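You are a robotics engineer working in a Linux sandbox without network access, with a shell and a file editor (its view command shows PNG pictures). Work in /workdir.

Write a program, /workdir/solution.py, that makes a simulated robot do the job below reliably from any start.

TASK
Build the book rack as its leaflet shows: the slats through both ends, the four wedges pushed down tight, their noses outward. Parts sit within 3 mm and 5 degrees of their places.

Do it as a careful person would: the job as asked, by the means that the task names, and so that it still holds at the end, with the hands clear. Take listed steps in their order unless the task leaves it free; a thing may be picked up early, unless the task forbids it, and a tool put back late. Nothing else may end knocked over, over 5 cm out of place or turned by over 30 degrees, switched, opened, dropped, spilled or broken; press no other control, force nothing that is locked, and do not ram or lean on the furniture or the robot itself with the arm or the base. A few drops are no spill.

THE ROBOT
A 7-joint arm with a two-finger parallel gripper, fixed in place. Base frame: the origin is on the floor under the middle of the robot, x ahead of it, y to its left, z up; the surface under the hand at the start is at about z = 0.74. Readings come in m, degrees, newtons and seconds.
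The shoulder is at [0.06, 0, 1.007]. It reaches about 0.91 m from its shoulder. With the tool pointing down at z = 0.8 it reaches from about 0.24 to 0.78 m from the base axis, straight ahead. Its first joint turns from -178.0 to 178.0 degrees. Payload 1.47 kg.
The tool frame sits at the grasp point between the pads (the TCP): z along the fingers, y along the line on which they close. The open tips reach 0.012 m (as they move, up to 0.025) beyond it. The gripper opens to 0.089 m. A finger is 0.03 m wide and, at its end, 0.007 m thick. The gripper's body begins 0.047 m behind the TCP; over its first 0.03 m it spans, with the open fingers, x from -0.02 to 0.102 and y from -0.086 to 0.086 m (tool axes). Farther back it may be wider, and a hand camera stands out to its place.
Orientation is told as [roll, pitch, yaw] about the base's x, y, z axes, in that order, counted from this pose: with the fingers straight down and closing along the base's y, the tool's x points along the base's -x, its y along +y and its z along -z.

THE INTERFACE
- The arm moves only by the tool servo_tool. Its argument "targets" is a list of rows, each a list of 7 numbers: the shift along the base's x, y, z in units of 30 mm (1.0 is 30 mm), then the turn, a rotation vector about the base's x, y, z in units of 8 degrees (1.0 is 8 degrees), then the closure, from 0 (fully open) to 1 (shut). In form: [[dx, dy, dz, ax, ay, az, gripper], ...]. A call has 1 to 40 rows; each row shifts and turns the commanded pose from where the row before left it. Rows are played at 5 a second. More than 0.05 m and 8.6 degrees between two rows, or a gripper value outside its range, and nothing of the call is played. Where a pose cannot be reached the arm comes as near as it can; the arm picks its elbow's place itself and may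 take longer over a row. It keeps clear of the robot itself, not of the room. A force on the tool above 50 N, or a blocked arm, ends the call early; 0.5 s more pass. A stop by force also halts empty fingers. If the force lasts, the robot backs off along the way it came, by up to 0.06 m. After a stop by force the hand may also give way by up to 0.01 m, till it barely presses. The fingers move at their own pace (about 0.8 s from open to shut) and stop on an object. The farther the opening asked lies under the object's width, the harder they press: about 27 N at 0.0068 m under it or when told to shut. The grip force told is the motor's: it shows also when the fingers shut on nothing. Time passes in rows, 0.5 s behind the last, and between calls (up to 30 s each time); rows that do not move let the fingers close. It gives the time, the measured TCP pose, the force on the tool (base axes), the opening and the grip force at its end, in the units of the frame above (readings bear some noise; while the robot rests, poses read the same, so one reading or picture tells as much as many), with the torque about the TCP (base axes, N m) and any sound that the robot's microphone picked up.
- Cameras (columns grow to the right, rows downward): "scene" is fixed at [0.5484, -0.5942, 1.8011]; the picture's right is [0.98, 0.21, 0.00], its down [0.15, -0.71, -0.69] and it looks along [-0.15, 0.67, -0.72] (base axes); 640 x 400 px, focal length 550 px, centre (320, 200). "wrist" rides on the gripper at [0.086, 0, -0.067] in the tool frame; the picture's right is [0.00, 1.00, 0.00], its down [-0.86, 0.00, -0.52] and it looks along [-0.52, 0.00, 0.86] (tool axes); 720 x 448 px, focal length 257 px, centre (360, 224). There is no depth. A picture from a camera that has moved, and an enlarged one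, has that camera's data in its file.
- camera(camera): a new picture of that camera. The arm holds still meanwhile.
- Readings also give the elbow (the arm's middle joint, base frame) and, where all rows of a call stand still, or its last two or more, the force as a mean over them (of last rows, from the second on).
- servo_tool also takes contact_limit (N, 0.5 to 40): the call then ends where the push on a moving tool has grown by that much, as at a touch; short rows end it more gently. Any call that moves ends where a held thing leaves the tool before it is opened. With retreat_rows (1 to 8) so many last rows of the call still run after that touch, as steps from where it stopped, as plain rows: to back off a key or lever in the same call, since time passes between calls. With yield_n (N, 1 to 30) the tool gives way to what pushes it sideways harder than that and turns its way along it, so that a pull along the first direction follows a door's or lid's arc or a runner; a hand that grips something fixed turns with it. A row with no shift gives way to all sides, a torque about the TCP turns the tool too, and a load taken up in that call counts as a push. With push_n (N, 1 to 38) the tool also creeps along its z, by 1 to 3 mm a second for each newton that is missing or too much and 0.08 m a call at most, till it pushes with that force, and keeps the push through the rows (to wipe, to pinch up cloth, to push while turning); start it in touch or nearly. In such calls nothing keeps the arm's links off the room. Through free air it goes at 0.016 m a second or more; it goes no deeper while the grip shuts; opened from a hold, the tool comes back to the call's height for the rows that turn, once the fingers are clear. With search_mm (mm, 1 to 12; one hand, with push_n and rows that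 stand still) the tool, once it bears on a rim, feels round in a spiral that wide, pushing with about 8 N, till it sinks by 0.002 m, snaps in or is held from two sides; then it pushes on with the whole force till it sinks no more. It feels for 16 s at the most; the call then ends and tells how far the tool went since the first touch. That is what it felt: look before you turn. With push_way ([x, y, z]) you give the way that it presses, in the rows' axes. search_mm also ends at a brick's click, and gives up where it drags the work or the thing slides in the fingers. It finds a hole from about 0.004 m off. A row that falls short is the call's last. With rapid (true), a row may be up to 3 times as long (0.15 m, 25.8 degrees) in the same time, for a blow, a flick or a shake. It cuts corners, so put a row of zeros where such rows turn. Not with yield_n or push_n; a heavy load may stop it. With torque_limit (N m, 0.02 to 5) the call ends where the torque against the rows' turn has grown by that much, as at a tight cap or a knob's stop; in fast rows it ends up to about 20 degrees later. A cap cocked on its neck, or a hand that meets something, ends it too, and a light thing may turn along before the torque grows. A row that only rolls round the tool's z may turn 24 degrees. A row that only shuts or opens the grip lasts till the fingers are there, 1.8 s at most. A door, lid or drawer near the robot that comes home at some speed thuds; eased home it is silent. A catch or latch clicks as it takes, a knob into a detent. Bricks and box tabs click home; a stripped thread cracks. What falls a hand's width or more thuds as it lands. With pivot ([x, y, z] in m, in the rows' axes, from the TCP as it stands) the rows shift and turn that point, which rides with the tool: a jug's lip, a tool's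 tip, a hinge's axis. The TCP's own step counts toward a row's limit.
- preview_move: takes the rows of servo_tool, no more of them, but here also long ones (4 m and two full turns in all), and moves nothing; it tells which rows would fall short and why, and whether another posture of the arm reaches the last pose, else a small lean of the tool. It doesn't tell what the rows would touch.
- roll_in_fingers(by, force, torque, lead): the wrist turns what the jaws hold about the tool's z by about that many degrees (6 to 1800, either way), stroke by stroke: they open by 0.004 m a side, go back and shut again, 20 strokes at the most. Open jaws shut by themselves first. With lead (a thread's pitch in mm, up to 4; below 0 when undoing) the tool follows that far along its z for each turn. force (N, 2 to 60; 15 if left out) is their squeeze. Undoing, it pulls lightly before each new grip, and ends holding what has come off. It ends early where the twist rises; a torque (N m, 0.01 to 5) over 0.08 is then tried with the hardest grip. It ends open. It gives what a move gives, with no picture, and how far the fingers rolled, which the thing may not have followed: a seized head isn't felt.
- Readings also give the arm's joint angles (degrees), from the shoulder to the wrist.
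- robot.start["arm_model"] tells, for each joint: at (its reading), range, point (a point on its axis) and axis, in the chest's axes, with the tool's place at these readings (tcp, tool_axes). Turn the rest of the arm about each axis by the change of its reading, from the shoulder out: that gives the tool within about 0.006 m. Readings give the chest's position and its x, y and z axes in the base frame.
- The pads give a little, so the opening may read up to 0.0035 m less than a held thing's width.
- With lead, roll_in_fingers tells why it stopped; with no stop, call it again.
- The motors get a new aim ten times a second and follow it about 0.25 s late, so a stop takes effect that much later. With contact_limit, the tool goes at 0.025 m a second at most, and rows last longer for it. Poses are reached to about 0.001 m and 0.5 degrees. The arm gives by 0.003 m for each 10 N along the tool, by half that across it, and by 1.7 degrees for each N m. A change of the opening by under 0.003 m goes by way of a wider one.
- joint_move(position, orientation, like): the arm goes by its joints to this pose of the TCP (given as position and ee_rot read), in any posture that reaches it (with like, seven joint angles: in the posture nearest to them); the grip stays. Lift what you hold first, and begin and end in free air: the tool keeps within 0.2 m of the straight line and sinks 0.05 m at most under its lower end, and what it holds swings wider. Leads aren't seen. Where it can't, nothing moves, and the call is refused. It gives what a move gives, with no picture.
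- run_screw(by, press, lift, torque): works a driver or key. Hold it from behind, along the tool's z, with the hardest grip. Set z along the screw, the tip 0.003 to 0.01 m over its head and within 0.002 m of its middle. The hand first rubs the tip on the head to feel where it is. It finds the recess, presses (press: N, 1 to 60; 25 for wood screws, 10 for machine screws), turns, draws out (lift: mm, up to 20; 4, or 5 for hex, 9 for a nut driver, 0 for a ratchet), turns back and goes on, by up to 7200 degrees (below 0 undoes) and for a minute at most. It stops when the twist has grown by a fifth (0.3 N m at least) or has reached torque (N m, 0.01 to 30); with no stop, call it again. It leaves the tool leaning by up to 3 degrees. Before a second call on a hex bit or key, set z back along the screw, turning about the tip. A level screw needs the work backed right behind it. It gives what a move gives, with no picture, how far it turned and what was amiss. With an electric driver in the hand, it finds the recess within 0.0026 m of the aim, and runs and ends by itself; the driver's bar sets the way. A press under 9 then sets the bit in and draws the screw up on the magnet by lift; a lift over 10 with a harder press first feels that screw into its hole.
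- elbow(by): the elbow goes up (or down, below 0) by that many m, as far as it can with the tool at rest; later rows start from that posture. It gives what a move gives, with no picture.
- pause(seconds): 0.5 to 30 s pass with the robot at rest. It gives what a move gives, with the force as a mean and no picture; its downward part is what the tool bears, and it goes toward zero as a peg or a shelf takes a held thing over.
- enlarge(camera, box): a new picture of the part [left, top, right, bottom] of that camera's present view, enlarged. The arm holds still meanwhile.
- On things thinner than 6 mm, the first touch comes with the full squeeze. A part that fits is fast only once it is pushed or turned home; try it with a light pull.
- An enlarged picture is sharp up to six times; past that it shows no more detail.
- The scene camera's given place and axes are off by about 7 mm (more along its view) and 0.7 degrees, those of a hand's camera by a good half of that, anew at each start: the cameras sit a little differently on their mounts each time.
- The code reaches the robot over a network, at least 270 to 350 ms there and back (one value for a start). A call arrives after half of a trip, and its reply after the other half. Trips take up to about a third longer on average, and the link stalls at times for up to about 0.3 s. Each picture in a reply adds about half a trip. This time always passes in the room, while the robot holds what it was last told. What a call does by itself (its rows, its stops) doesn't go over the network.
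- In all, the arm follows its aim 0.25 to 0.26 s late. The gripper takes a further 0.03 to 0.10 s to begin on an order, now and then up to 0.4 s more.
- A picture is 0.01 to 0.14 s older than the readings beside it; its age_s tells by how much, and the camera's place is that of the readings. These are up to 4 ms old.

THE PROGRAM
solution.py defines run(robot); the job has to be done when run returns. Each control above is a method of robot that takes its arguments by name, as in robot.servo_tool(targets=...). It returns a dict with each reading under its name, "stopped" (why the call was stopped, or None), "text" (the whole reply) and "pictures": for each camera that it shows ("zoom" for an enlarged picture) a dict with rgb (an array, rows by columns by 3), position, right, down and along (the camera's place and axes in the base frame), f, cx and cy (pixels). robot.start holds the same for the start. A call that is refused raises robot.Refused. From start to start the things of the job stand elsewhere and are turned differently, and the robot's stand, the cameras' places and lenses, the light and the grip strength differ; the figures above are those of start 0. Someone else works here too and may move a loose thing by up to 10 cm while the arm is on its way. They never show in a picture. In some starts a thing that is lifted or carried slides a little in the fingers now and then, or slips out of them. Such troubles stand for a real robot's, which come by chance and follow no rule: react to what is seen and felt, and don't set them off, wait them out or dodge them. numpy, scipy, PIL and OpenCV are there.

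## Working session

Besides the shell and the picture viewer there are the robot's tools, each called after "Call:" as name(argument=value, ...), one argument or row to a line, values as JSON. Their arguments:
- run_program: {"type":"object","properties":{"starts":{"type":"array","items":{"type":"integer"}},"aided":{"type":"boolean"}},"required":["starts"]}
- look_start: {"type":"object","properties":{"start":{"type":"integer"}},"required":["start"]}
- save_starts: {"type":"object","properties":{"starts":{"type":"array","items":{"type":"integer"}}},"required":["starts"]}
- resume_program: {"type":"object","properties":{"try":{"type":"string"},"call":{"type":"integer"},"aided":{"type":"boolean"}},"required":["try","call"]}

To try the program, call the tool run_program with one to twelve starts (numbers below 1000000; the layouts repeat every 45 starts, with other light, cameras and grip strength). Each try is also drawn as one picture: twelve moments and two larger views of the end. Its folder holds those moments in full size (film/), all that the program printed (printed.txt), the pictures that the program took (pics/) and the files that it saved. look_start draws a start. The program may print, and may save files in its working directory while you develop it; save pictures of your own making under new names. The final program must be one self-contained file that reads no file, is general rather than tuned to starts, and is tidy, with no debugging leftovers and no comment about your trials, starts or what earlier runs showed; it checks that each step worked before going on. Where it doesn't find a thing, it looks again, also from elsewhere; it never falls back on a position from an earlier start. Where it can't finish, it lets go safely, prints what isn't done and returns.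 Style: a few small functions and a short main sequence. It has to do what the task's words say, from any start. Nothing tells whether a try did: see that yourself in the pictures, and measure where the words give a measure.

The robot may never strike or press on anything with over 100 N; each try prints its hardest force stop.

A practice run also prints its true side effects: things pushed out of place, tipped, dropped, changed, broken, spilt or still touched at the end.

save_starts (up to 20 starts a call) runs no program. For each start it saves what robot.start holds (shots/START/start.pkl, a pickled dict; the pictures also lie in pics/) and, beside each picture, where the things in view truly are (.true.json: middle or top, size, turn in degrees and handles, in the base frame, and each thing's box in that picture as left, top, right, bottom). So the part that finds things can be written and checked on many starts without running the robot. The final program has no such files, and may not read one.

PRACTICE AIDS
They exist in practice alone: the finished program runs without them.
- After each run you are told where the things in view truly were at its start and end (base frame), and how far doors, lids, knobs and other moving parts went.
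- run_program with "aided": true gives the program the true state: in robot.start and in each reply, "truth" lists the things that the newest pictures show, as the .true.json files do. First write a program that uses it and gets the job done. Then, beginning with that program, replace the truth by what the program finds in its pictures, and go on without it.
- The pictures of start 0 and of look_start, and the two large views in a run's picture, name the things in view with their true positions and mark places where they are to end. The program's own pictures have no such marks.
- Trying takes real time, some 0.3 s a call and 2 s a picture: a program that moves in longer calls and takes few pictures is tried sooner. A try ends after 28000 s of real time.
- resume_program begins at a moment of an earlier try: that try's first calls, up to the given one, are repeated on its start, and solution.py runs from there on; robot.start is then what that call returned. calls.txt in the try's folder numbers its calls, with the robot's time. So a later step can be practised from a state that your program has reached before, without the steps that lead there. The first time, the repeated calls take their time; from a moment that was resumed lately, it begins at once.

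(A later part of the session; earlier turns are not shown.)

```bash
cd /workdir/dev; cat p1_shapes.py p2_vision.py
```

```text
"""Build the wedged book rack in the leaflet's order: end, slats, wedges, end, wedges.

Parts are found by fitting their known shapes to the edges in wrist pictures.
Lengths are in metres, angles in degrees, poses are 4 x 4 matrices in the base frame.
"""
import contextlib
import itertools

import cv2
import numpy as np
from scipy import ndimage
from scipy.optimize import least_squares
from scipy.spatial import ConvexHull
from scipy.spatial.transform import Rotation

TABLE = 0.74
MM = 0.001


# ---------------------------------------------------------------- poses

def pose(xyz=(0, 0, 0), roll=0, pitch=0, yaw=0):
    frame = np.eye(4)
    frame[:3, :3] = Rotation.from_euler("xyz", [roll, pitch, yaw], degrees=True).as_matrix()
    frame[:3, 3] = xyz
    return frame


def shift(x=0, y=0, z=0):
    return pose((x, y, z))


def twist(six):
    """The small motion given by a shift and a rotation vector."""
    frame = pose(six[:3])
    frame[:3, :3] = Rotation.from_rotvec(six[3:], degrees=True).as_matrix()
    return frame


def untwist(frame):
    return np.r_[frame[:3, 3], Rotation.from_matrix(frame[:3, :3]).as_rotvec(degrees=True)]


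def place(frame, points):
    return np.asarray(points) @ frame[:3, :3].T + frame[:3, 3]


def yaw_of(frame):
    return np.degrees(np.arctan2(frame[..., 1, 0], frame[..., 0, 0]))


def levelled(frame):
    return pose(frame[:3, 3], yaw=yaw_of(frame))


def lies_flat(frame):
    """Whether a slat is level, as far as the pictures can tell; they show its pitch better than its roll."""
    return (np.abs(np.degrees(frame[2, :2])) < (0.8, 3)).all()


def is_canted(frame):
    """Whether a slat has one long edge up on something."""
    return abs(frame[2, 1]) > np.sin(np.radians(9))


def both_ways(frame):
    return [frame, frame @ pose(yaw=180)]


def facing_like(frame, other):
    """Of a pose and its half turn, the one that points most like the other."""
    return max(both_ways(frame), key=lambda turned: turned[:3, 0] @ other[:3, 0])


def wrap(angle):
    return (angle + 180) % 360 - 180


def unit(vectors):
    return vectors / (np.linalg.norm(vectors, axis=-1, keepdims=True) + 1e-12)


inv = np.linalg.inv
norm = np.linalg.norm


# ---------------------------------------------------------------- shapes

SHARP, SMOOTH, OPENING, INLAY = range(4)


class Solid:
    """A union of convex pieces, each given by its corners."""

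    def __init__(self, pieces):
        self.hulls = [ConvexHull(piece) for piece in pieces]
        self.planes = [np.unique(hull.equations.round(7), axis=0) for hull in self.hulls]
        self.corners = np.concatenate(pieces)

    def gap(self, points):
        """About how far each point is from the solid; negative inside."""
        return np.min([(points @ p[:, :3].T + p[:, 3]).max(1) for p in self.planes], axis=0)

    def hides(self, eye, points):
        hidden = np.zeros(len(points), bool)
        for p in self.planes:
            rate = (points - eye) @ p[:, :3].T
            cross = -(p[:, :3] @ eye + p[:, 3]) / np.where(rate == 0, 1e-12, rate)
            enter = np.where(rate < 0, cross, 0).max(1)
            hidden |= enter < np.where(rate >= 0, cross, 1).min(1).clip(max=1)
        return hidden

    def outline(self, step):
        """Corners, and points on the faces about that far apart."""
        grid, skin = self.grid(step, step / 2), [self.corners[::1 + len(self.corners) // 100]]
        for p in self.planes:
            near = grid[np.abs((grid @ p[:, :3].T + p[:, 3]).max(1)) < step / 2]
            for _ in range(3):
                gaps = near @ p[:, :3].T + p[:, 3]
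                near -= gaps.max(1)[:, None] * p[gaps.argmax(1), :3]
            skin.append(near)
        return np.concatenate(skin)

    def grid(self, step, margin=0.0):
        low, high = self.corners.min(0) - margin, self.corners.max(0) + margin
        axes = [np.linspace(a + MM, b - MM, int((b - a) / step) + 2) for a, b in zip(low, high)]
        return np.stack(np.meshgrid(*axes), -1).reshape(-1, 3)


class Shape(Solid):
    """A solid with its colours and with points along its edges and markings."""

    def __init__(self, name, pieces, colours, spacing, marks=(), lowest=-1.0, pinched=1.0):
        """Nothing shows below the level `lowest`; above the level `pinched` only edges along y do."""
        super().__init__(pieces)
        self.name, self.colours = name, colours
        rows = np.concatenate([edge_points(*edge, spacing) for edge in self.hull_edges()])
        points, along, first, second, _ = rows[:, :15].reshape(-1, 5, 3).transpose(1, 0, 2)
        bare = [self.gap(points + 3e-4 * a - 1e-4 * unit(b - a * (a * b).sum(1)[:, None])) > 1e-4
                for a, b in ((first, second), (second, first))]
        shown = (points[:, 2] > lowest) & ((points[:, 2] < pinched) | (np.abs(along[:, 1]) > 0.9))
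        rows = np.concatenate([rows[bare[0] & bare[1] & shown]]
                              + [edge_points(*edge, spacing) for mark in marks for edge in mark])
        self.kind = rows[:, 15]
        self.points, self.along, self.first, self.second, self.inward = (
            rows[:, :15].reshape(-1, 5, 3).transpose(1, 0, 2))
        grid = self.grid(0.003)
        self.cloud = grid[(self.gap(grid) < 0) & (grid[:, 2] > lowest)]
        self.middle = self.cloud.mean(0)

    def hull_edges(self):
        for hull in self.hulls:
            normals = hull.equations[:, :3]
            for i, neighbours in enumerate(hull.neighbors):
                for k, j in enumerate(neighbours):
                    bend = normals[i] @ normals[j]
                    if i < j and bend < 0.9999:
                        a, b = hull.points[np.delete(hull.simplices[i], k)]
                        yield (a, b, normals[i], normals[j], -normals[i] - normals[j],
                               SHARP if bend < 0.7 else SMOOTH)


def edge_points(a, b, first, second, inward, kind, spacing):
    count = max(1, round(norm(b - a) / spacing))
    points = a + np.outer((np.arange(count) + 0.5) / count, b - a)
    return np.c_[points, np.tile(np.r_[unit(b - a), first, second, unit(inward), kind], (count, 1))]


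def mark(outline, axis, level, kind):
    """The edges of a convex outline drawn on the face at that level of that axis."""
    corners = np.insert(outline[ConvexHull(outline).vertices], axis, level, axis=1)
    normal = np.eye(3)[axis] * np.sign(level)
    return [(a, b, normal, normal, corners.mean(0) - (a + b) / 2, kind)
            for a, b in zip(corners, np.roll(corners, 1, axis=0))]


def prism(outline, axis, low, high):
    return np.concatenate([np.insert(np.asarray(outline, float), axis, level, axis=1) for level in (low, high)])


def rectangle(a, b):
    return np.array([[u, v] for u in a for v in b], float)


def block(half_x, half_y, low, high):
    return prism(rectangle((-half_x, half_x), (-half_y, half_y)), 2, low, high)


def arc(centre, radius, angles):
    angles = np.radians(angles)
    return np.asarray(centre) + radius * np.c_[np.cos(angles), np.sin(angles)]


END_HALF = 9 * MM           # half the thickness of an end
END_TOP = 124 * MM
MORTISE_Y, MORTISE_Z = 33 * MM, 45 * MM
SHOULDER, SLAT_TIP, SLAT_HALF = 80 * MM, 135 * MM, 6 * MM
HOLE_OUTER = 112.3 * MM     # the wall of a slat's hole on which the wedge bears
WEDGE_LENGTH = 64 * MM
WEDGE_TIP = (5 * MM, 0, -WEDGE_LENGTH)
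HOLDER_HOLES = np.array([-82.5, -27.5, 27.5, 82.5]) * MM

WALNUT, CREAM, GREY, GREEN = [(0.47, 0.06)], [(0.28, 0.1)], [(0.15, -0.145)], [(0.0, 0.0)]
ORANGE, OAK = [(0.6, 0.26), (0.75, 0.36), (0.9, 0.46)], [(0.44, 0.37)]


def end_shape():
    """Origin on the table under the middle; x through the plate, z up."""
    hub, oval = np.array([0, 60]), np.array([1.04, 1])
    outlines = [rectangle((-67.4, 67.4), (8, 60)), arc((0, 0), 61, np.arange(-10, 191, 20)) * oval + hub]
    outlines += [arc(arc((0, 0), 50.1, [a])[0] * oval + hub, 15, a + np.arange(-60, 61, 20)) for a in range(0, 181, 20)]
    pieces = [prism(outline * MM, 0, -END_HALF, END_HALF) for outline in outlines]
    foot = np.array([(-44.8, 0.4), (44.8, 0.4), (44.8, 6.7), (12, 16.3), (-12, 16.3), (-44.8, 6.7)]) * MM
    pieces += [prism(foot, 1, side * 47.3 * MM, side * 64.7 * MM) for side in (-1, 1)]
    marks = []
    for face in (-1, 1):
        for a in range(20, 161, 20):
            petal = np.r_[arc(arc(hub, 11.2, [a])[0], 1.1, [a - 97, a + 97]),
                          arc(arc(hub, 50, [a])[0], 6.1, a + np.linspace(-97, 97, 7))]
            marks.append(mark(petal * MM, 0, face * (END_HALF + 0.15 * MM), INLAY))
        for side in (-1, 1):
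            mortise = rectangle((-15.2, 15.2), (-6.05, 6.05)) * MM + (side * MORTISE_Y, MORTISE_Z)
            marks.append(mark(mortise, 0, face * END_HALF, OPENING))
    return Shape("an end", pieces, WALNUT, 4 * MM, marks)


def slat_shape():
    """Origin in the middle; x along the slat, z through its thickness."""
    pieces = [block(SHOULDER, 0.021, -SLAT_HALF, SLAT_HALF)]
    marks = []
    for side in (-1, 1):
        pieces.append(np.r_[prism(rectangle((-15, 15), (-6, 6)) * MM, 0, side * 0.07, side * 0.125),
                            prism(rectangle((-10.3, 10.3), (-2, 2)) * MM, 0, side * 0.13, side * SLAT_TIP)])
        hole = rectangle((side * 0.096, side * HOLE_OUTER), (-6.5 * MM, 6.5 * MM))
        marks += [mark(hole, 2, face * SLAT_HALF, OPENING) for face in (-1, 1)]
    return Shape("a slat", pieces, ORANGE, 3 * MM, marks)


def wedge_shape(**hidden):
    """Origin at the top of the flat back; x towards the nose, z up."""
    shank = np.array([(0, 0), (16.3, 0), (16.3, -17), (10.7, -62), (9.4, -63.8), (1.2, -63.8), (0, -62)]) * MM
    nose = arc((16.3, -8.4), 8.4, np.linspace(-90, 90, 10)) * MM
    pieces = [prism(outline, 1, -6 * MM, 6 * MM) for outline in (shank, nose)]
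    return Shape("a wedge", pieces, CREAM, 1.5 * MM, **hidden)


def holder_shape():
    """The bar in whose holes the wedges wait. Origin on its top; y along it."""
    marks = [mark(rectangle((-7, 7), (-6.5, 6.5)) * MM + (0, y), 2, 1e-6, OPENING) for y in HOLDER_HOLES]
    return Shape("the wedges' holder", [block(0.0192, 0.1068, -0.03, 0)], OAK, 4 * MM, marks)


def fingertip(opening):
    """How far the fingers reach beyond the TCP."""
    return 0.025 - 2.75 * (opening - 0.02) ** 2


def hand_solid(opening, camera=True):
    """Fingers, links, body and camera, in the tool frame."""
    tip, face = fingertip(opening), opening / 2
    pieces = [prism(rectangle((-0.021, 0.104 if camera else 0.025), (-0.045, 0.045)), 2, -0.047, -0.1),
              np.r_[block(0.04, 0.05, -0.075, -0.1), block(0.075, 0.06, -0.22, -0.3)]]
    finger = np.array([(0, 0), (7.5, 0), (12, -18), (12, -50), (0, -50)]) * MM + (face, tip)
    links = np.r_[np.array([(3, -41), (14, -41), (43, -75)]) * MM + (face, tip), [(face + 0.043, -0.08), (0.005, -0.08)]]
    for side in (-1, 1):
        pieces += [prism(finger * (side, 1), 0, -0.0155, 0.0155), prism(links * (side, 1), 0, -0.019, 0.019)]
    return Solid(pieces)


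END, SLAT, WEDGE, HOLDER = end_shape(), slat_shape(), wedge_shape(), holder_shape()
WEDGE_HEAD, HELD_WEDGE = wedge_shape(lowest=-0.031), wedge_shape(pinched=-0.04)
SLAT_BOARD = Shape("the slats' board", [block(0.09, 0.15, 0, 0.009)], GREY, 6 * MM)
RAILS = Shape("the rails", [block(0.075, 0.005, 0.009, 0.021) + (0, y, 0) for y in (-0.06, 0.06)], OAK, 6 * MM)
WEDGE_BOARD = Shape("the wedges' board", [block(0.1, 0.14, -0.039, -0.03) + (-0.062, 0.0175, 0)], GREY, 6 * MM)


# ---------------------------------------------------------------- vision

GLARE = np.log(240)


def log_colour(rgb):
    return np.log(rgb.astype(np.float32) + 6)


def chroma(colour):
    return np.stack([colour[..., 0] - colour[..., 1], colour[..., 1] - colour[..., 2]], -1)


def table_tint(rgb):
    """The chroma of the green table top; all colours are told relative to it."""
    tints = chroma(log_colour(cv2.blur(rgb, (5, 5)))).reshape(-1, 2)
    return np.median(tints[(tints[:, 0] < -0.1) & (tints[:, 1] > 0)], axis=0)


def camera_pose(picture):
    frame = pose(picture["position"])
    frame[:3, :3] = Rotation.from_matrix(np.c_[picture["right"], picture["down"], picture["along"]]).as_matrix()
    return frame


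class Lens:
    """What is learnt about a camera: the error of its told pose, and its colour cast."""

    def __init__(self, tint=(0, 0)):
        self.error, self.tint, self.calibrated = np.eye(4), tint, False


class View:
    """A picture, with the (solid, pose) pairs that are known to stand in the way."""

    def __init__(self, picture, lens, tool=None, blockers=()):
        self.lens, self.tool, self.blockers = lens, tool, list(blockers)
        self.told = camera_pose(picture)
        self.rgb, self.f = picture["rgb"], picture["f"]
        self.centre = np.array([picture["cx"], picture["cy"]]) - 0.5

    @property
    def camera(self):
        return self.told @ self.lens.error

    def project(self, points):
        local = place(inv(self.camera), points)
        return self.f * local[..., :2] / local[..., 2:].clip(0.01) + self.centre

    def colours_at(self, points):
        columns, rows = self.project(points).round().astype(int).T
        return self.rgb[rows.clip(0, len(self.rgb) - 1), columns.clip(0, self.rgb.shape[1] - 1)]

    def shows(self, points, things=()):
        pixels = self.project(points)
        shown = ((pixels > 4) & (pixels < np.array(self.rgb.shape[1::-1]) - 4)).all(1)
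        for solid, frame in [*self.blockers, *things]:
            shown &= ~solid.hides(place(inv(frame), self.camera[:3, 3]), place(inv(frame), points))
        return shown

    def mask(self, things, level):
        """An image that is 1 where a piece of those (solid, pose) pairs shows that rises above the level."""
        image = np.zeros(self.rgb.shape[:2], np.uint8)
        for corners in (place(frame, hull.points) for solid, frame in things for hull in solid.hulls):
            if corners[:, 2].max() > level:
                cv2.fillConvexPoly(image, cv2.convexHull(np.int32(self.project(corners).round())), 1)
        return np.float32(cv2.dilate(image, np.ones((5, 5))))

    def sample(self, image, points):
        """What an image of this view holds at an array of points; 0 outside it."""
        return cv2.remap(image, np.float32(self.project(points)), None, cv2.INTER_LINEAR)

    def likeness(self, colour, colours):
        """From 0 to 1: how well each colour agrees with one of those. In strong light cream shows as white."""
        tint = chroma(colour) - self.lens.tint
        like = np.max([np.exp(-((tint - c) ** 2).sum(-1) / (2 * 0.11 ** 2)) for c in colours], axis=0)
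        return np.maximum(like, colour.mean(-1) > GLARE) if colours is CREAM else like


class Profiles:
    """The edge strength along short lines across each edge point of a shape that a view shows."""
    HALF = 12

    def __init__(self, shape, frame, view, reach, blockers):
        eye = place(inv(frame), view.camera[:3, 3])
        sight = unit(eye - shape.points)
        facing = np.array([(sight * normal).sum(1) for normal in (shape.first, shape.second)])
        rim = (facing.max(0) > 0) & (facing.min(0) <= 0.02)
        inner = (facing.min(0) > 0.15) & (shape.kind != SMOOTH)
        chosen = np.flatnonzero((rim & (shape.kind <= SMOOTH)) | inner)
        chosen = chosen[~shape.hides(eye, shape.points[chosen] + 0.6 * MM * sight[chosen])]
        chosen = chosen[view.shows(place(frame, shape.points[chosen]))]
        for solid, other in blockers:
            local = inv(other) @ frame
            chosen = chosen[~solid.hides(place(local, eye), place(local, shape.points[chosen] + MM * sight[chosen]))]
        self.view, self.points = view, shape.points[chosen]
        self.pixels = view.project(place(frame, self.points))
        along, inward = (view.project(place(frame, self.points + 1e-4 * way[chosen])) - self.pixels
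                         for way in (shape.along, shape.inward))
        self.normal = unit(along)[:, ::-1] * (1, -1)
        self.normal *= np.where((self.normal * inward).sum(1) > 0, -1, 1)[:, None]
        self.scale = view.f / max(place(inv(view.camera) @ frame, shape.middle)[2], 0.07)
        self.step = max(0.6, reach * self.scale / self.HALF)
        self.rim, self.kind = rim[chosen], shape.kind[chosen]
        self.strength = self.measure(shape) if len(chosen) else np.zeros((0, 2 * self.HALF + 1))

    def measure(self, shape):
        image = cv2.GaussianBlur(self.view.rgb.astype(np.float32), (0, 0), 0.6 * self.step)
        out = self.normal[:, None] * (np.arange(-self.HALF - 2, self.HALF + 3) * self.step)[:, None]
        side = self.normal[:, None, ::-1] * (1, -1) * max(1.5, self.step)
        colour = np.mean([cv2.remap(image, np.float32(self.pixels[:, None] + out + k * side), None,
                                    cv2.INTER_LINEAR, borderMode=cv2.BORDER_REPLICATE) for k in (-1, 0, 1)], axis=0)
        logs = log_colour(colour)
        change = (colour[:, 3:-1] - colour[:, 1:-3]) / (6 + (colour[:, 4:] + colour[:, :-4]) / 2)
        light = change.mean(-1)
        strength = np.hypot(light, 2 * norm(change - light[..., None], axis=-1))
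        like = self.view.likeness(logs, shape.colours)
        inside, outside = like[:, :-4], like[:, 4:]
        weight = np.where(self.rim[:, None], 0.1 + np.sqrt(inside) * (1 - 0.8 * outside),
                          0.1 + 0.6 * np.sqrt(np.maximum(inside, outside)))
        strength *= np.where(self.kind[:, None] == INLAY, light < 0, weight)
        return strength / (strength + 0.1)

    def offsets(self, frame):
        """Where the points lie on their lines, in steps, with the shape at that pose."""
        return ((self.view.project(place(frame, self.points)) - self.pixels) * self.normal).sum(1) / self.step

    def peaks(self, near, width):
        """The strongest edge near those offsets, and how strong it is."""
        s = self.strength
        steps = np.arange(1 - self.HALF, self.HALF)
        summit = (s[:, 1:-1] >= s[:, :-2]) & (s[:, 1:-1] >= s[:, 2:])
        value = s[:, 1:-1] * summit * np.exp(-0.5 * ((steps - near[:, None]) / width) ** 2)
        rows, best = np.arange(len(s)), value.argmax(1)
        a, b, c = (1 / (1 - s[rows, best + k]) for k in range(3))
        return steps[best] + np.clip((a - c) / (2 * (a - 2 * b + c) - 1e-9), -0.5, 0.5), value[rows, best]


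class Fit:
    """The pose, near a guess, at which a shape's edges best agree with some views.

    spread tells how far the guess may be off: in mm along, and in degrees about, the axes of `about`.
    score is the mean strength of the edges where the shape then has them.
    """

    def __init__(self, shape, guess, views, spread, about=None, blockers=()):
        self.shape, self.guess = shape, guess
        self.about = guess if about is None else about
        self.spread = np.array(spread) * [MM, MM, MM, 1, 1, 1]
        self.off, self.score, self.lines = np.zeros(6), 0.0, []
        size = norm(place(inv(self.about) @ guess, shape.cloud[::7]), axis=1).mean()
        reach = 2.5 * max(self.spread[:3].max(), np.radians(self.spread[3:].max()) * size)
        share, random = 1.0, np.random.default_rng(0)
        for _ in range(6):
            self.lines = [Profiles(shape, self.pose, view, reach * share, blockers) for view in views]
            self.lines = [line for line in self.lines if len(line.points) >= 8]
            if not self.lines:
                return
            self.improve(share, random)
            share = max(share / 2.2, 0.8 * MM / reach)
        self.edges = [line.peaks(line.offsets(self.pose), 1.2 + 0.25 * MM * line.scale / line.step)
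                      for line in self.lines]
        self.score = np.concatenate([value for _, value in self.edges]).mean()

    @property
    def pose(self):
        return self.posed(self.off)

    def posed(self, off):
        return self.about @ twist(off * self.spread) @ inv(self.about) @ self.guess

    def improve(self, share, random):
        """A random search over the profiles, then weighted least squares on the nearest edges."""
        slope = np.concatenate([np.array([line.offsets(self.posed(self.off + 0.01 * axis)) * 100
                                          for axis in np.eye(6)]).T for line in self.lines])
        strength = np.pad(np.concatenate([line.strength for line in self.lines]), ((0, 0), (1, 1)))
        rows, step = np.arange(len(slope))[:, None], np.zeros(6)
        for scatter in share * np.array([1.0, 0.6, 0.35, 0.2]):
            trials = np.r_[[step], step + scatter * random.standard_normal((500, 6))]
            columns = np.rint(slope @ trials.T + Profiles.HALF + 1).astype(int).clip(0, 2 * Profiles.HALF + 2)
            step = trials[np.argmax(strength[rows, columns].mean(0) - 0.002 * ((self.off + trials) ** 2).sum(1))]
        splits = np.cumsum([len(line.points) for line in self.lines])[:-1]
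        for width in (2.0, 1.5, 1.5):
            near = slope @ step
            found, value = np.concatenate([line.peaks(part, width) for line, part
                                           in zip(self.lines, np.split(near, splits))], axis=1)
            weighted = slope.T * 0.3 * value ** 2 / (1 + (found - near) ** 2)
            step = np.linalg.solve(weighted @ slope + np.eye(6), weighted @ found - self.off)
        self.off = self.off + step


def best_fit(fits, least=0.33, enough=0.45):
    """The first of some fits that is good enough, else the one that is clearly best and will do, else None."""
    best = None
    for fit in fits:
        if fit.score > (best.score + 0.02 if best else least):
            best = fit
        if fit.score > enough:
            break
    return best


def calibrate(lens, fits):
    """Find the camera's error from single-view fits of one thing that was seen from several sides."""
    def residuals(x):
        lens.error = twist(x[:6] * scale)
        parts = [x[:6] / [5, 5, 8, 0.5, 0.5, 0.5], x[6:] / 20]
        for fit in fits:
            line, (found, value) = fit.lines[0], fit.edges[0]
            misses = (line.offsets(first @ twist(x[6:] * scale)) - found) * line.step / line.scale
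            parts.append(misses / (0.3 * MM) * value * 4 / norm(value))
        return np.concatenate(parts)

    scale, first = np.array([MM, MM, MM, 1, 1, 1]), fits[0].pose
    x = least_squares(residuals, np.r_[untwist(lens.error) / scale, np.zeros(6)], loss="soft_l1", f_scale=0.5).x
    lens.error = twist(x[:6] * scale)
    return first @ twist(x[6:] * scale)
```

```bash
cd /workdir/dev; cat p3_arm.py p4_survey.py
```

```text
# ---------------------------------------------------------------- the arm

DOWN = pose(pitch=180)
SHOULDER_AT = np.array([0.06, 0.0, 1.007])
UPPER_ARM, FOREARM = 0.2977, 0.3511
FULL_OPENING = 0.089
LOOKOUT = 1.09      # a height of the tool that is well clear of everything


class Trouble(Exception):
    """A step went wrong; looking again may mend it."""


class Slip(Trouble):
    """The load has left the fingers."""


class NotFound(Trouble):
    """A thing is not where it was looked for."""


class NoRoom(Trouble):
    """There is no room for a part or for the hand."""


def tool_pose(xyz, yaw, pitch=0, roll=0):
    """The fingers point down; yaw is the heading along which the wrist camera looks."""
    return pose(xyz, roll, pitch, yaw) @ DOWN


def bearing(points):
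    return np.degrees(np.arctan2(points[..., 1] - SHOULDER_AT[1], points[..., 0] - SHOULDER_AT[0]))


def radius(points):
    return norm((points - SHOULDER_AT)[..., :2], axis=-1)


def wrist_of(tool):
    return tool[..., :3, 3] - 0.2468 * tool[..., :3, 2]


def wrist_turn(tool):
    """About what the last joint reads at that pose."""
    return wrap(bearing(wrist_of(tool)) - 180 - yaw_of(tool @ DOWN))


def span_of(tool):
    """From the shoulder to the far end of the forearm."""
    arm, axis = wrist_of(tool) - SHOULDER_AT, tool[..., :3, 2]
    return arm - 0.076 * unit(arm - axis * (arm * axis).sum(-1, keepdims=True))


def reach_left(tool):
    """How much farther out the arm could hold that pose."""
    return UPPER_ARM + FOREARM - norm(span_of(tool), axis=-1)


def wrist_bend(tool):
    """The sine of the angle by which the fingers point below the forearm. Near 0 the wrist turns over."""
    span, axis = span_of(tool), tool[..., :3, 2]
    length = norm(span, axis=-1)
    slope = (np.arccos(((FOREARM ** 2 + length ** 2 - UPPER_ARM ** 2) / (2 * FOREARM * length)).clip(-1, 1))
             - np.arcsin(span[..., 2] / length) + np.radians(12.75))
    return -np.sin(slope) * (axis * unit(span * (1, 1, 0))).sum(-1) - np.cos(slope) * axis[..., 2]


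def drawn_in(tool):
    """That pose, or the first one on the way to the robot that is within reach."""
    for _ in range(3):
        tool = pose(min(reach_left(tool) - 0.005, 0) * unit((tool[:3, 3] - SHOULDER_AT) * (1, 1, 0))) @ tool
    return tool


def coordinates(tool):
    """Place, yaw, pitch and roll of a tool pose, with the yaw wound as the wrist can reach it."""
    roll, pitch, _ = Rotation.from_matrix((tool @ DOWN)[:3, :3]).as_euler("xyz", degrees=True)
    return np.r_[tool[:3, 3], bearing(wrist_of(tool)) - 180 - wrist_turn(tool), pitch, roll]


def difference(goal, frame):
    """The shift, and the turn about the base's axes, that bring a frame to a goal."""
    return np.r_[goal[:3, 3] - frame[:3, 3], untwist(goal @ inv(frame))[3:]]


def moved(frame, six):
    result = twist(six) @ frame
    result[:3, 3] = frame[:3, 3] + six[:3]
    return result


class Arm:
    def __init__(self, robot):
        self.robot, self.reading, self.opening = robot, robot.start, FULL_OPENING
        self.aim = self.tool
        self.mount = inv(self.tool) @ camera_pose(robot.start["pictures"]["wrist"])
        self.lens = Lens()

    @property
    def tool(self):
        return pose(self.reading["position"], *self.reading["ee_rot"]) @ DOWN

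    @property
    def gripping(self):
        return self.reading["gripper_force"] > 2

    @property
    def twisted(self):
        return abs(self.reading["joint angles"][2]) > 35

    def play(self, frames, **limits):
        """Pass through the frames; tells whether one of the limits ended that early."""
        rows = [[*map(float, difference(b, a) / ([0.03] * 3 + [8] * 3)), 1 - self.opening / FULL_OPENING]
                for a, b in zip([self.aim] + frames, frames)]
        for first in range(0, len(rows), 40):
            self.reading = self.robot.servo_tool(targets=rows[first:first + 40], **limits)
            stopped = self.reading["stopped"] or ("out of reach" if "out of reach" in self.reading["text"] else "")
            if stopped:
                self.aim = self.tool
                if limits and "as much as was asked" in stopped:
                    return True
                raise Slip("it slipped out of the fingers") if "left the tool" in stopped else Trouble(stopped)
        self.aim = self.tool if "push_n" in limits else frames[-1]
        return False

    def follow(self, path, speed=0.2, rest=0, **limits):
        """Go along a path of coordinates, easing in and out, then stand still for some rows."""
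        steps = np.diff(path, axis=0)
        rows = np.cumsum(np.r_[0, np.maximum(5 * norm(steps[:, :3], axis=1) / speed, norm(steps[:, 3:], axis=1) / 8.3)])
        count = int(1.57 * rows[-1]) + 1
        times = rows[-1] * np.r_[(1 - np.cos(np.pi * np.arange(1, count + 1) / count)) / 2, np.ones(rest)]
        path = np.transpose([np.interp(times, rows, column) for column in np.transpose(path)])
        return self.play([drawn_in(tool_pose(c[:3], *c[3:])) for c in path], **limits)

    def move(self, goal, speed=0.2, rest=0, **limits):
        return self.follow([coordinates(self.aim), coordinates(goal)], speed, rest, **limits)

    def rise(self, by, speed=0.1, **limits):
        return self.move(shift(z=by) @ self.aim, speed, **limits)

    def swing(self, goal):
        """Rise, go there through free air and arrive with the arm untwisted."""
        with contextlib.suppress(Trouble):
            self.rise(max(LOOKOUT - self.aim[2, 3], 0), 0.2)
        like = [bearing(wrist_of(goal)), 0, 0, 100, 0, 80, wrist_turn(goal)]
        turn = Rotation.from_matrix((goal @ DOWN)[:3, :3]).as_euler("xyz", degrees=True)
        try:
            self.reading = self.robot.joint_move(position=goal[:3, 3].tolist(), orientation=turn.tolist(),
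                                                 like=list(map(float, like)))
            self.aim = self.tool
        except self.robot.Refused:
            self.move(goal)

    def settle(self, goal, tolerance=(1, 1, 1), tip=(0, 0, 0)):
        """Take out what friction in the joints leaves between a point that rides on the tool and its goal.

        The tolerance is in mm along the tool's axes.
        """
        for attempt in range(9):
            error, miss = difference(goal, self.tool), place(goal, tip) - place(self.tool, tip)
            if norm(error[3:]) > 0.6 and attempt < 2:
                self.play([moved(self.aim, error * np.repeat([0.6, 1], 3))])
            elif (np.abs(miss @ goal[:3, :3]) > np.array(tolerance) * MM).any():
                self.play([pose(0.6 * miss) @ self.aim])
            else:
                return

    def go(self, goal, *precision):
        self.move(goal, 0.06)
        self.settle(goal, *precision)

    def set_opening(self, opening):
        self.opening = float(np.clip(opening, 0, FULL_OPENING))
        self.play([self.aim] * 2)

    def view(self, picture):
        tool = camera_pose(picture) @ inv(self.mount)
        return View(picture, self.lens, tool, [(hand_solid(self.reading["width"], camera=False), tool)])

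    def wide_view(self):
        return self.view(self.robot.camera(camera="wrist")["pictures"]["wrist"])

    def close_view(self, points):
        """An enlarged picture of the part of the wrist camera's view that holds those points."""
        wide = self.robot.start["pictures"]["wrist"]
        size = np.array(wide["rgb"].shape[1::-1])
        local = place(inv(self.tool @ self.mount @ self.lens.error), points)
        pixels = np.clip(wide["f"] * local[:, :2] / local[:, 2:].clip(0.01) + size / 2, 0, size)
        half = size / 2 * np.clip((np.ptp(pixels, axis=0) / size).max() * 1.1, 1 / 6, 1)
        middle = np.clip((pixels.min(0) + pixels.max(0)) / 2, half, size - half)
        box = [int(round(edge)) for edge in np.r_[middle - half, middle + half]]
        return self.view(self.robot.enlarge(camera="wrist", box=box)["pictures"]["zoom"])

    def facing(self, target, distance, yaw, down, pitch=0):
        """The tool pose that has the camera so far from the target, looking so many degrees down at it."""
        tool = tool_pose(np.zeros(3), yaw, pitch)
        eye = target - distance * pose(pitch=down, yaw=yaw)[:3, 0]
        return tool_pose(eye - (tool @ self.mount)[:3, 3], yaw, pitch)


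# ---------------------------------------------------------------- the survey

CELL, PROBES = 0.004, 120
PLAN = np.stack(np.meshgrid(*[np.arange(-0.3, 0.95, CELL)] * 2, [0.0], indexing="ij"), -1)[:, :, 0]


def cells(points):
    index = np.rint((points[..., :2] - PLAN[0, 0, :2]) / CELL).astype(int).clip(0, len(PLAN) - 1)
    return index[..., 0], index[..., 1]


def stamped(plan, spots, offsets, layers=0):
    """By spot and offset, what a plan (or a stack of plans) holds at each offset from each spot."""
    stride = len(PLAN)
    steps = np.rint(offsets[:, :2] / CELL).astype(int) @ (stride, 1) + layers * stride ** 2
    return plan.take(np.ravel_multi_index(cells(spots), PLAN.shape[:2])[:, None] + steps, mode="clip")


def grown(plan, by):
    size = 2 * round(by / CELL) + 1
    return cv2.dilate(np.float32(plan), cv2.getStructuringElement(cv2.MORPH_ELLIPSE, (size, size)))


def distance_to(mask):
    return np.minimum(CELL * cv2.distanceTransform(np.uint8(~mask), cv2.DIST_L2, 5), 1)


def spanned(indices):
    """The convex part of the plan that those cells span."""
    hull = cv2.convexHull(np.int32(indices)[:, ::-1].copy())
    return cv2.fillConvexPoly(np.zeros(PLAN.shape[:2], np.uint8), hull, 1) > 0


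def relief(things):
    """How high above the table those (shape, pose) pairs stand in each cell."""
    height = np.zeros(PLAN.shape[:2])
    for shape, frame in things:
        points = place(frame, shape.cloud)
        np.maximum.at(height, cells(points), points[:, 2] + MM - TABLE)
    return height


def some(points, count):
    """A choice of those points that favours the outlying ones."""
    weights = ((points - points.mean(0))[:, :2] ** 2).sum(1)
    weights += 0.3 * weights.mean()
    return np.random.default_rng(0).choice(points, count, p=weights / weights.sum())


class Survey:
    """Views of the table from several places, and the things found in them so far."""

    def __init__(self, views):
        self.views, self.things = views, []
        self.colours = [log_colour(cv2.GaussianBlur(view.rgb, (3, 3), 0)) for view in views]
        like, seen = self.plans(GREEN, [TABLE])
        green = cv2.morphologyEx(np.uint8((like * seen).max(0)[0] > 0.35), cv2.MORPH_OPEN, np.ones((3, 3)))
        _, patches, stats, _ = cv2.connectedComponentsWithStats(green)
        self.bare = (green > 0) & (stats[patches, cv2.CC_STAT_AREA] > 0.08 ** 2 / CELL ** 2)
        inner = np.argwhere(distance_to(~self.bare) > 0.02)
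        if not len(inner):
            raise Trouble("the table is not to be seen")
        self.table = grown(spanned(inner), 0.02) > 0
        self.air = spanned(np.r_[inner, np.c_[cells(np.array([(-0.3, 0), (0, -0.3), (0.9, -0.3)]))]]) & ~self.table
        self.known = self.bare | self.air

    def add(self, shape, frame):
        self.things.append((shape, frame))
        self.known |= grown(relief(self.things[-1:]), 0.016) > 0
        return frame

    def remove(self, frame):
        self.things = [thing for thing in self.things if thing[1] is not frame]

    def plans(self, colours, heights):
        """By view, height and cell: how like those colours it looks, and whether it is seen and not yet explained."""
        plans = []
        for view, colour in zip(self.views, self.colours):
            like = np.float32(view.likeness(colour, colours))
            fresh = 1 - view.mask([thing for thing in self.things if thing[0].colours is colours], 0)
            seen = [fresh * (1 - view.mask(view.blockers + self.things, z)) for z in heights]
            plans.append([view.sample(np.dstack([like, part]), PLAN + (0, 0, z)) for part, z in zip(seen, heights)])
        return np.moveaxis(plans, -1, 0)

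    def likeness(self, shape, frame):
        """From 0 to 1: how far a shape at that pose has its colour in the views that show it."""
        points = place(frame, shape.cloud[shape.gap(shape.cloud) < -0.004])
        return np.median([view.sample(np.float32(view.likeness(colour, shape.colours)), points[None]).mean()
                          for view, colour in zip(self.views, self.colours) if view.shows(points).all()] or [0])

    def guesses(self, shape, rests, turn=180, apart=0.02, askew=40):
        """Poses, the best first, in which a shape has its colour inside it and not beside it.

        It is alike after the given turn. Any two guesses lie so far apart or so far askew.
        """
        shell = shape.grid(0.004, 0.012)
        shell = shell[np.abs(shape.gap(shell) - 0.008) < 0.004]
        probes = []
        for rest in rests:
            inside, outside = place(rest, some(shape.cloud, PROBES)), place(rest, shell)
            beside = np.abs(outside[:, 2] - inside[:, 2].mean()) < np.abs(inside[:, 2] - inside[:, 2].mean()).max()
            probes.append(np.r_[inside, some(outside[beside], PROBES)])
        heights = np.arange(np.min(probes, (0, 1))[2] + 0.004, np.max(probes, (0, 1))[2] + 0.004, 0.008)
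        like, seen = self.plans(shape.colours, heights)
        shown = seen.sum(0) > 1.5
        volume = np.exp((np.log(like + 0.05) * seen).sum(0) / (seen.sum(0) + 1e-3)) * shown
        likely = self.table & (radius(PLAN) < 0.8) & (grown(volume.max(0), 0.02) > 0.3)
        spots = PLAN[::2, ::2][likely[::2, ::2]]
        rows = []
        for rest, points in zip(rests, probes):
            layers = np.abs(points[:, 2:] - heights).argmin(1)
            for yaw in range(0, turn, 6):
                total, count = (stamped(plan, spots, place(pose(yaw=yaw), points), layers).reshape(-1, 2, PROBES).sum(2)
                                for plan in (volume, shown))
                scores = total / (count + 0.15 * PROBES) @ (1, -0.7)
                rows += [(scores[k], spots[k], yaw, rest) for k in np.argsort(-scores)[:50]]
        rows.sort(key=lambda row: -row[0])
        for _ in range(6):
            if rows:
                _, spot, yaw, rest = rows[0]
                yield pose(spot, yaw=yaw) @ rest
                rows = [row for row in rows
                        if norm(row[1] - spot) > apart or abs(wrap(360 / turn * (row[2] - yaw))) > askew]

    def is_new(self, shape, frame):
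        """Whether a shape at that pose keeps out of those of its kind that are known."""
        return all((shape.gap(place(inv(other) @ frame, shape.cloud)) < -0.002).mean() < 0.2
                   for kind, other in self.things if kind is shape)

    def find(self, shape, rests, spread, hints=()):
        """The pose of one more thing of that shape, which is at one of the hints or lies in one of the rests."""
        guesses = itertools.chain(hints, self.guesses(shape, [shift(z=TABLE) @ rest for rest in rests]))
        fits = (Fit(shape, guess, self.views, spread, blockers=self.things) for guess in guesses if self.is_new(shape, guess))
        fit = best_fit(fit for fit in fits if self.is_new(shape, fit.pose))
        if fit is None:
            raise Trouble(f"{shape.name} is not to be seen")
        return self.add(shape, fit.pose)

    def heights(self, without=()):
        """How high it is in each cell without the things at those poses. What is unknown rises steeply."""
        rest = [thing for thing in self.things if not any(thing[1] is frame for frame in without)]
        return np.maximum(relief(rest), np.minimum(3 * distance_to(self.known), 0.27))
```

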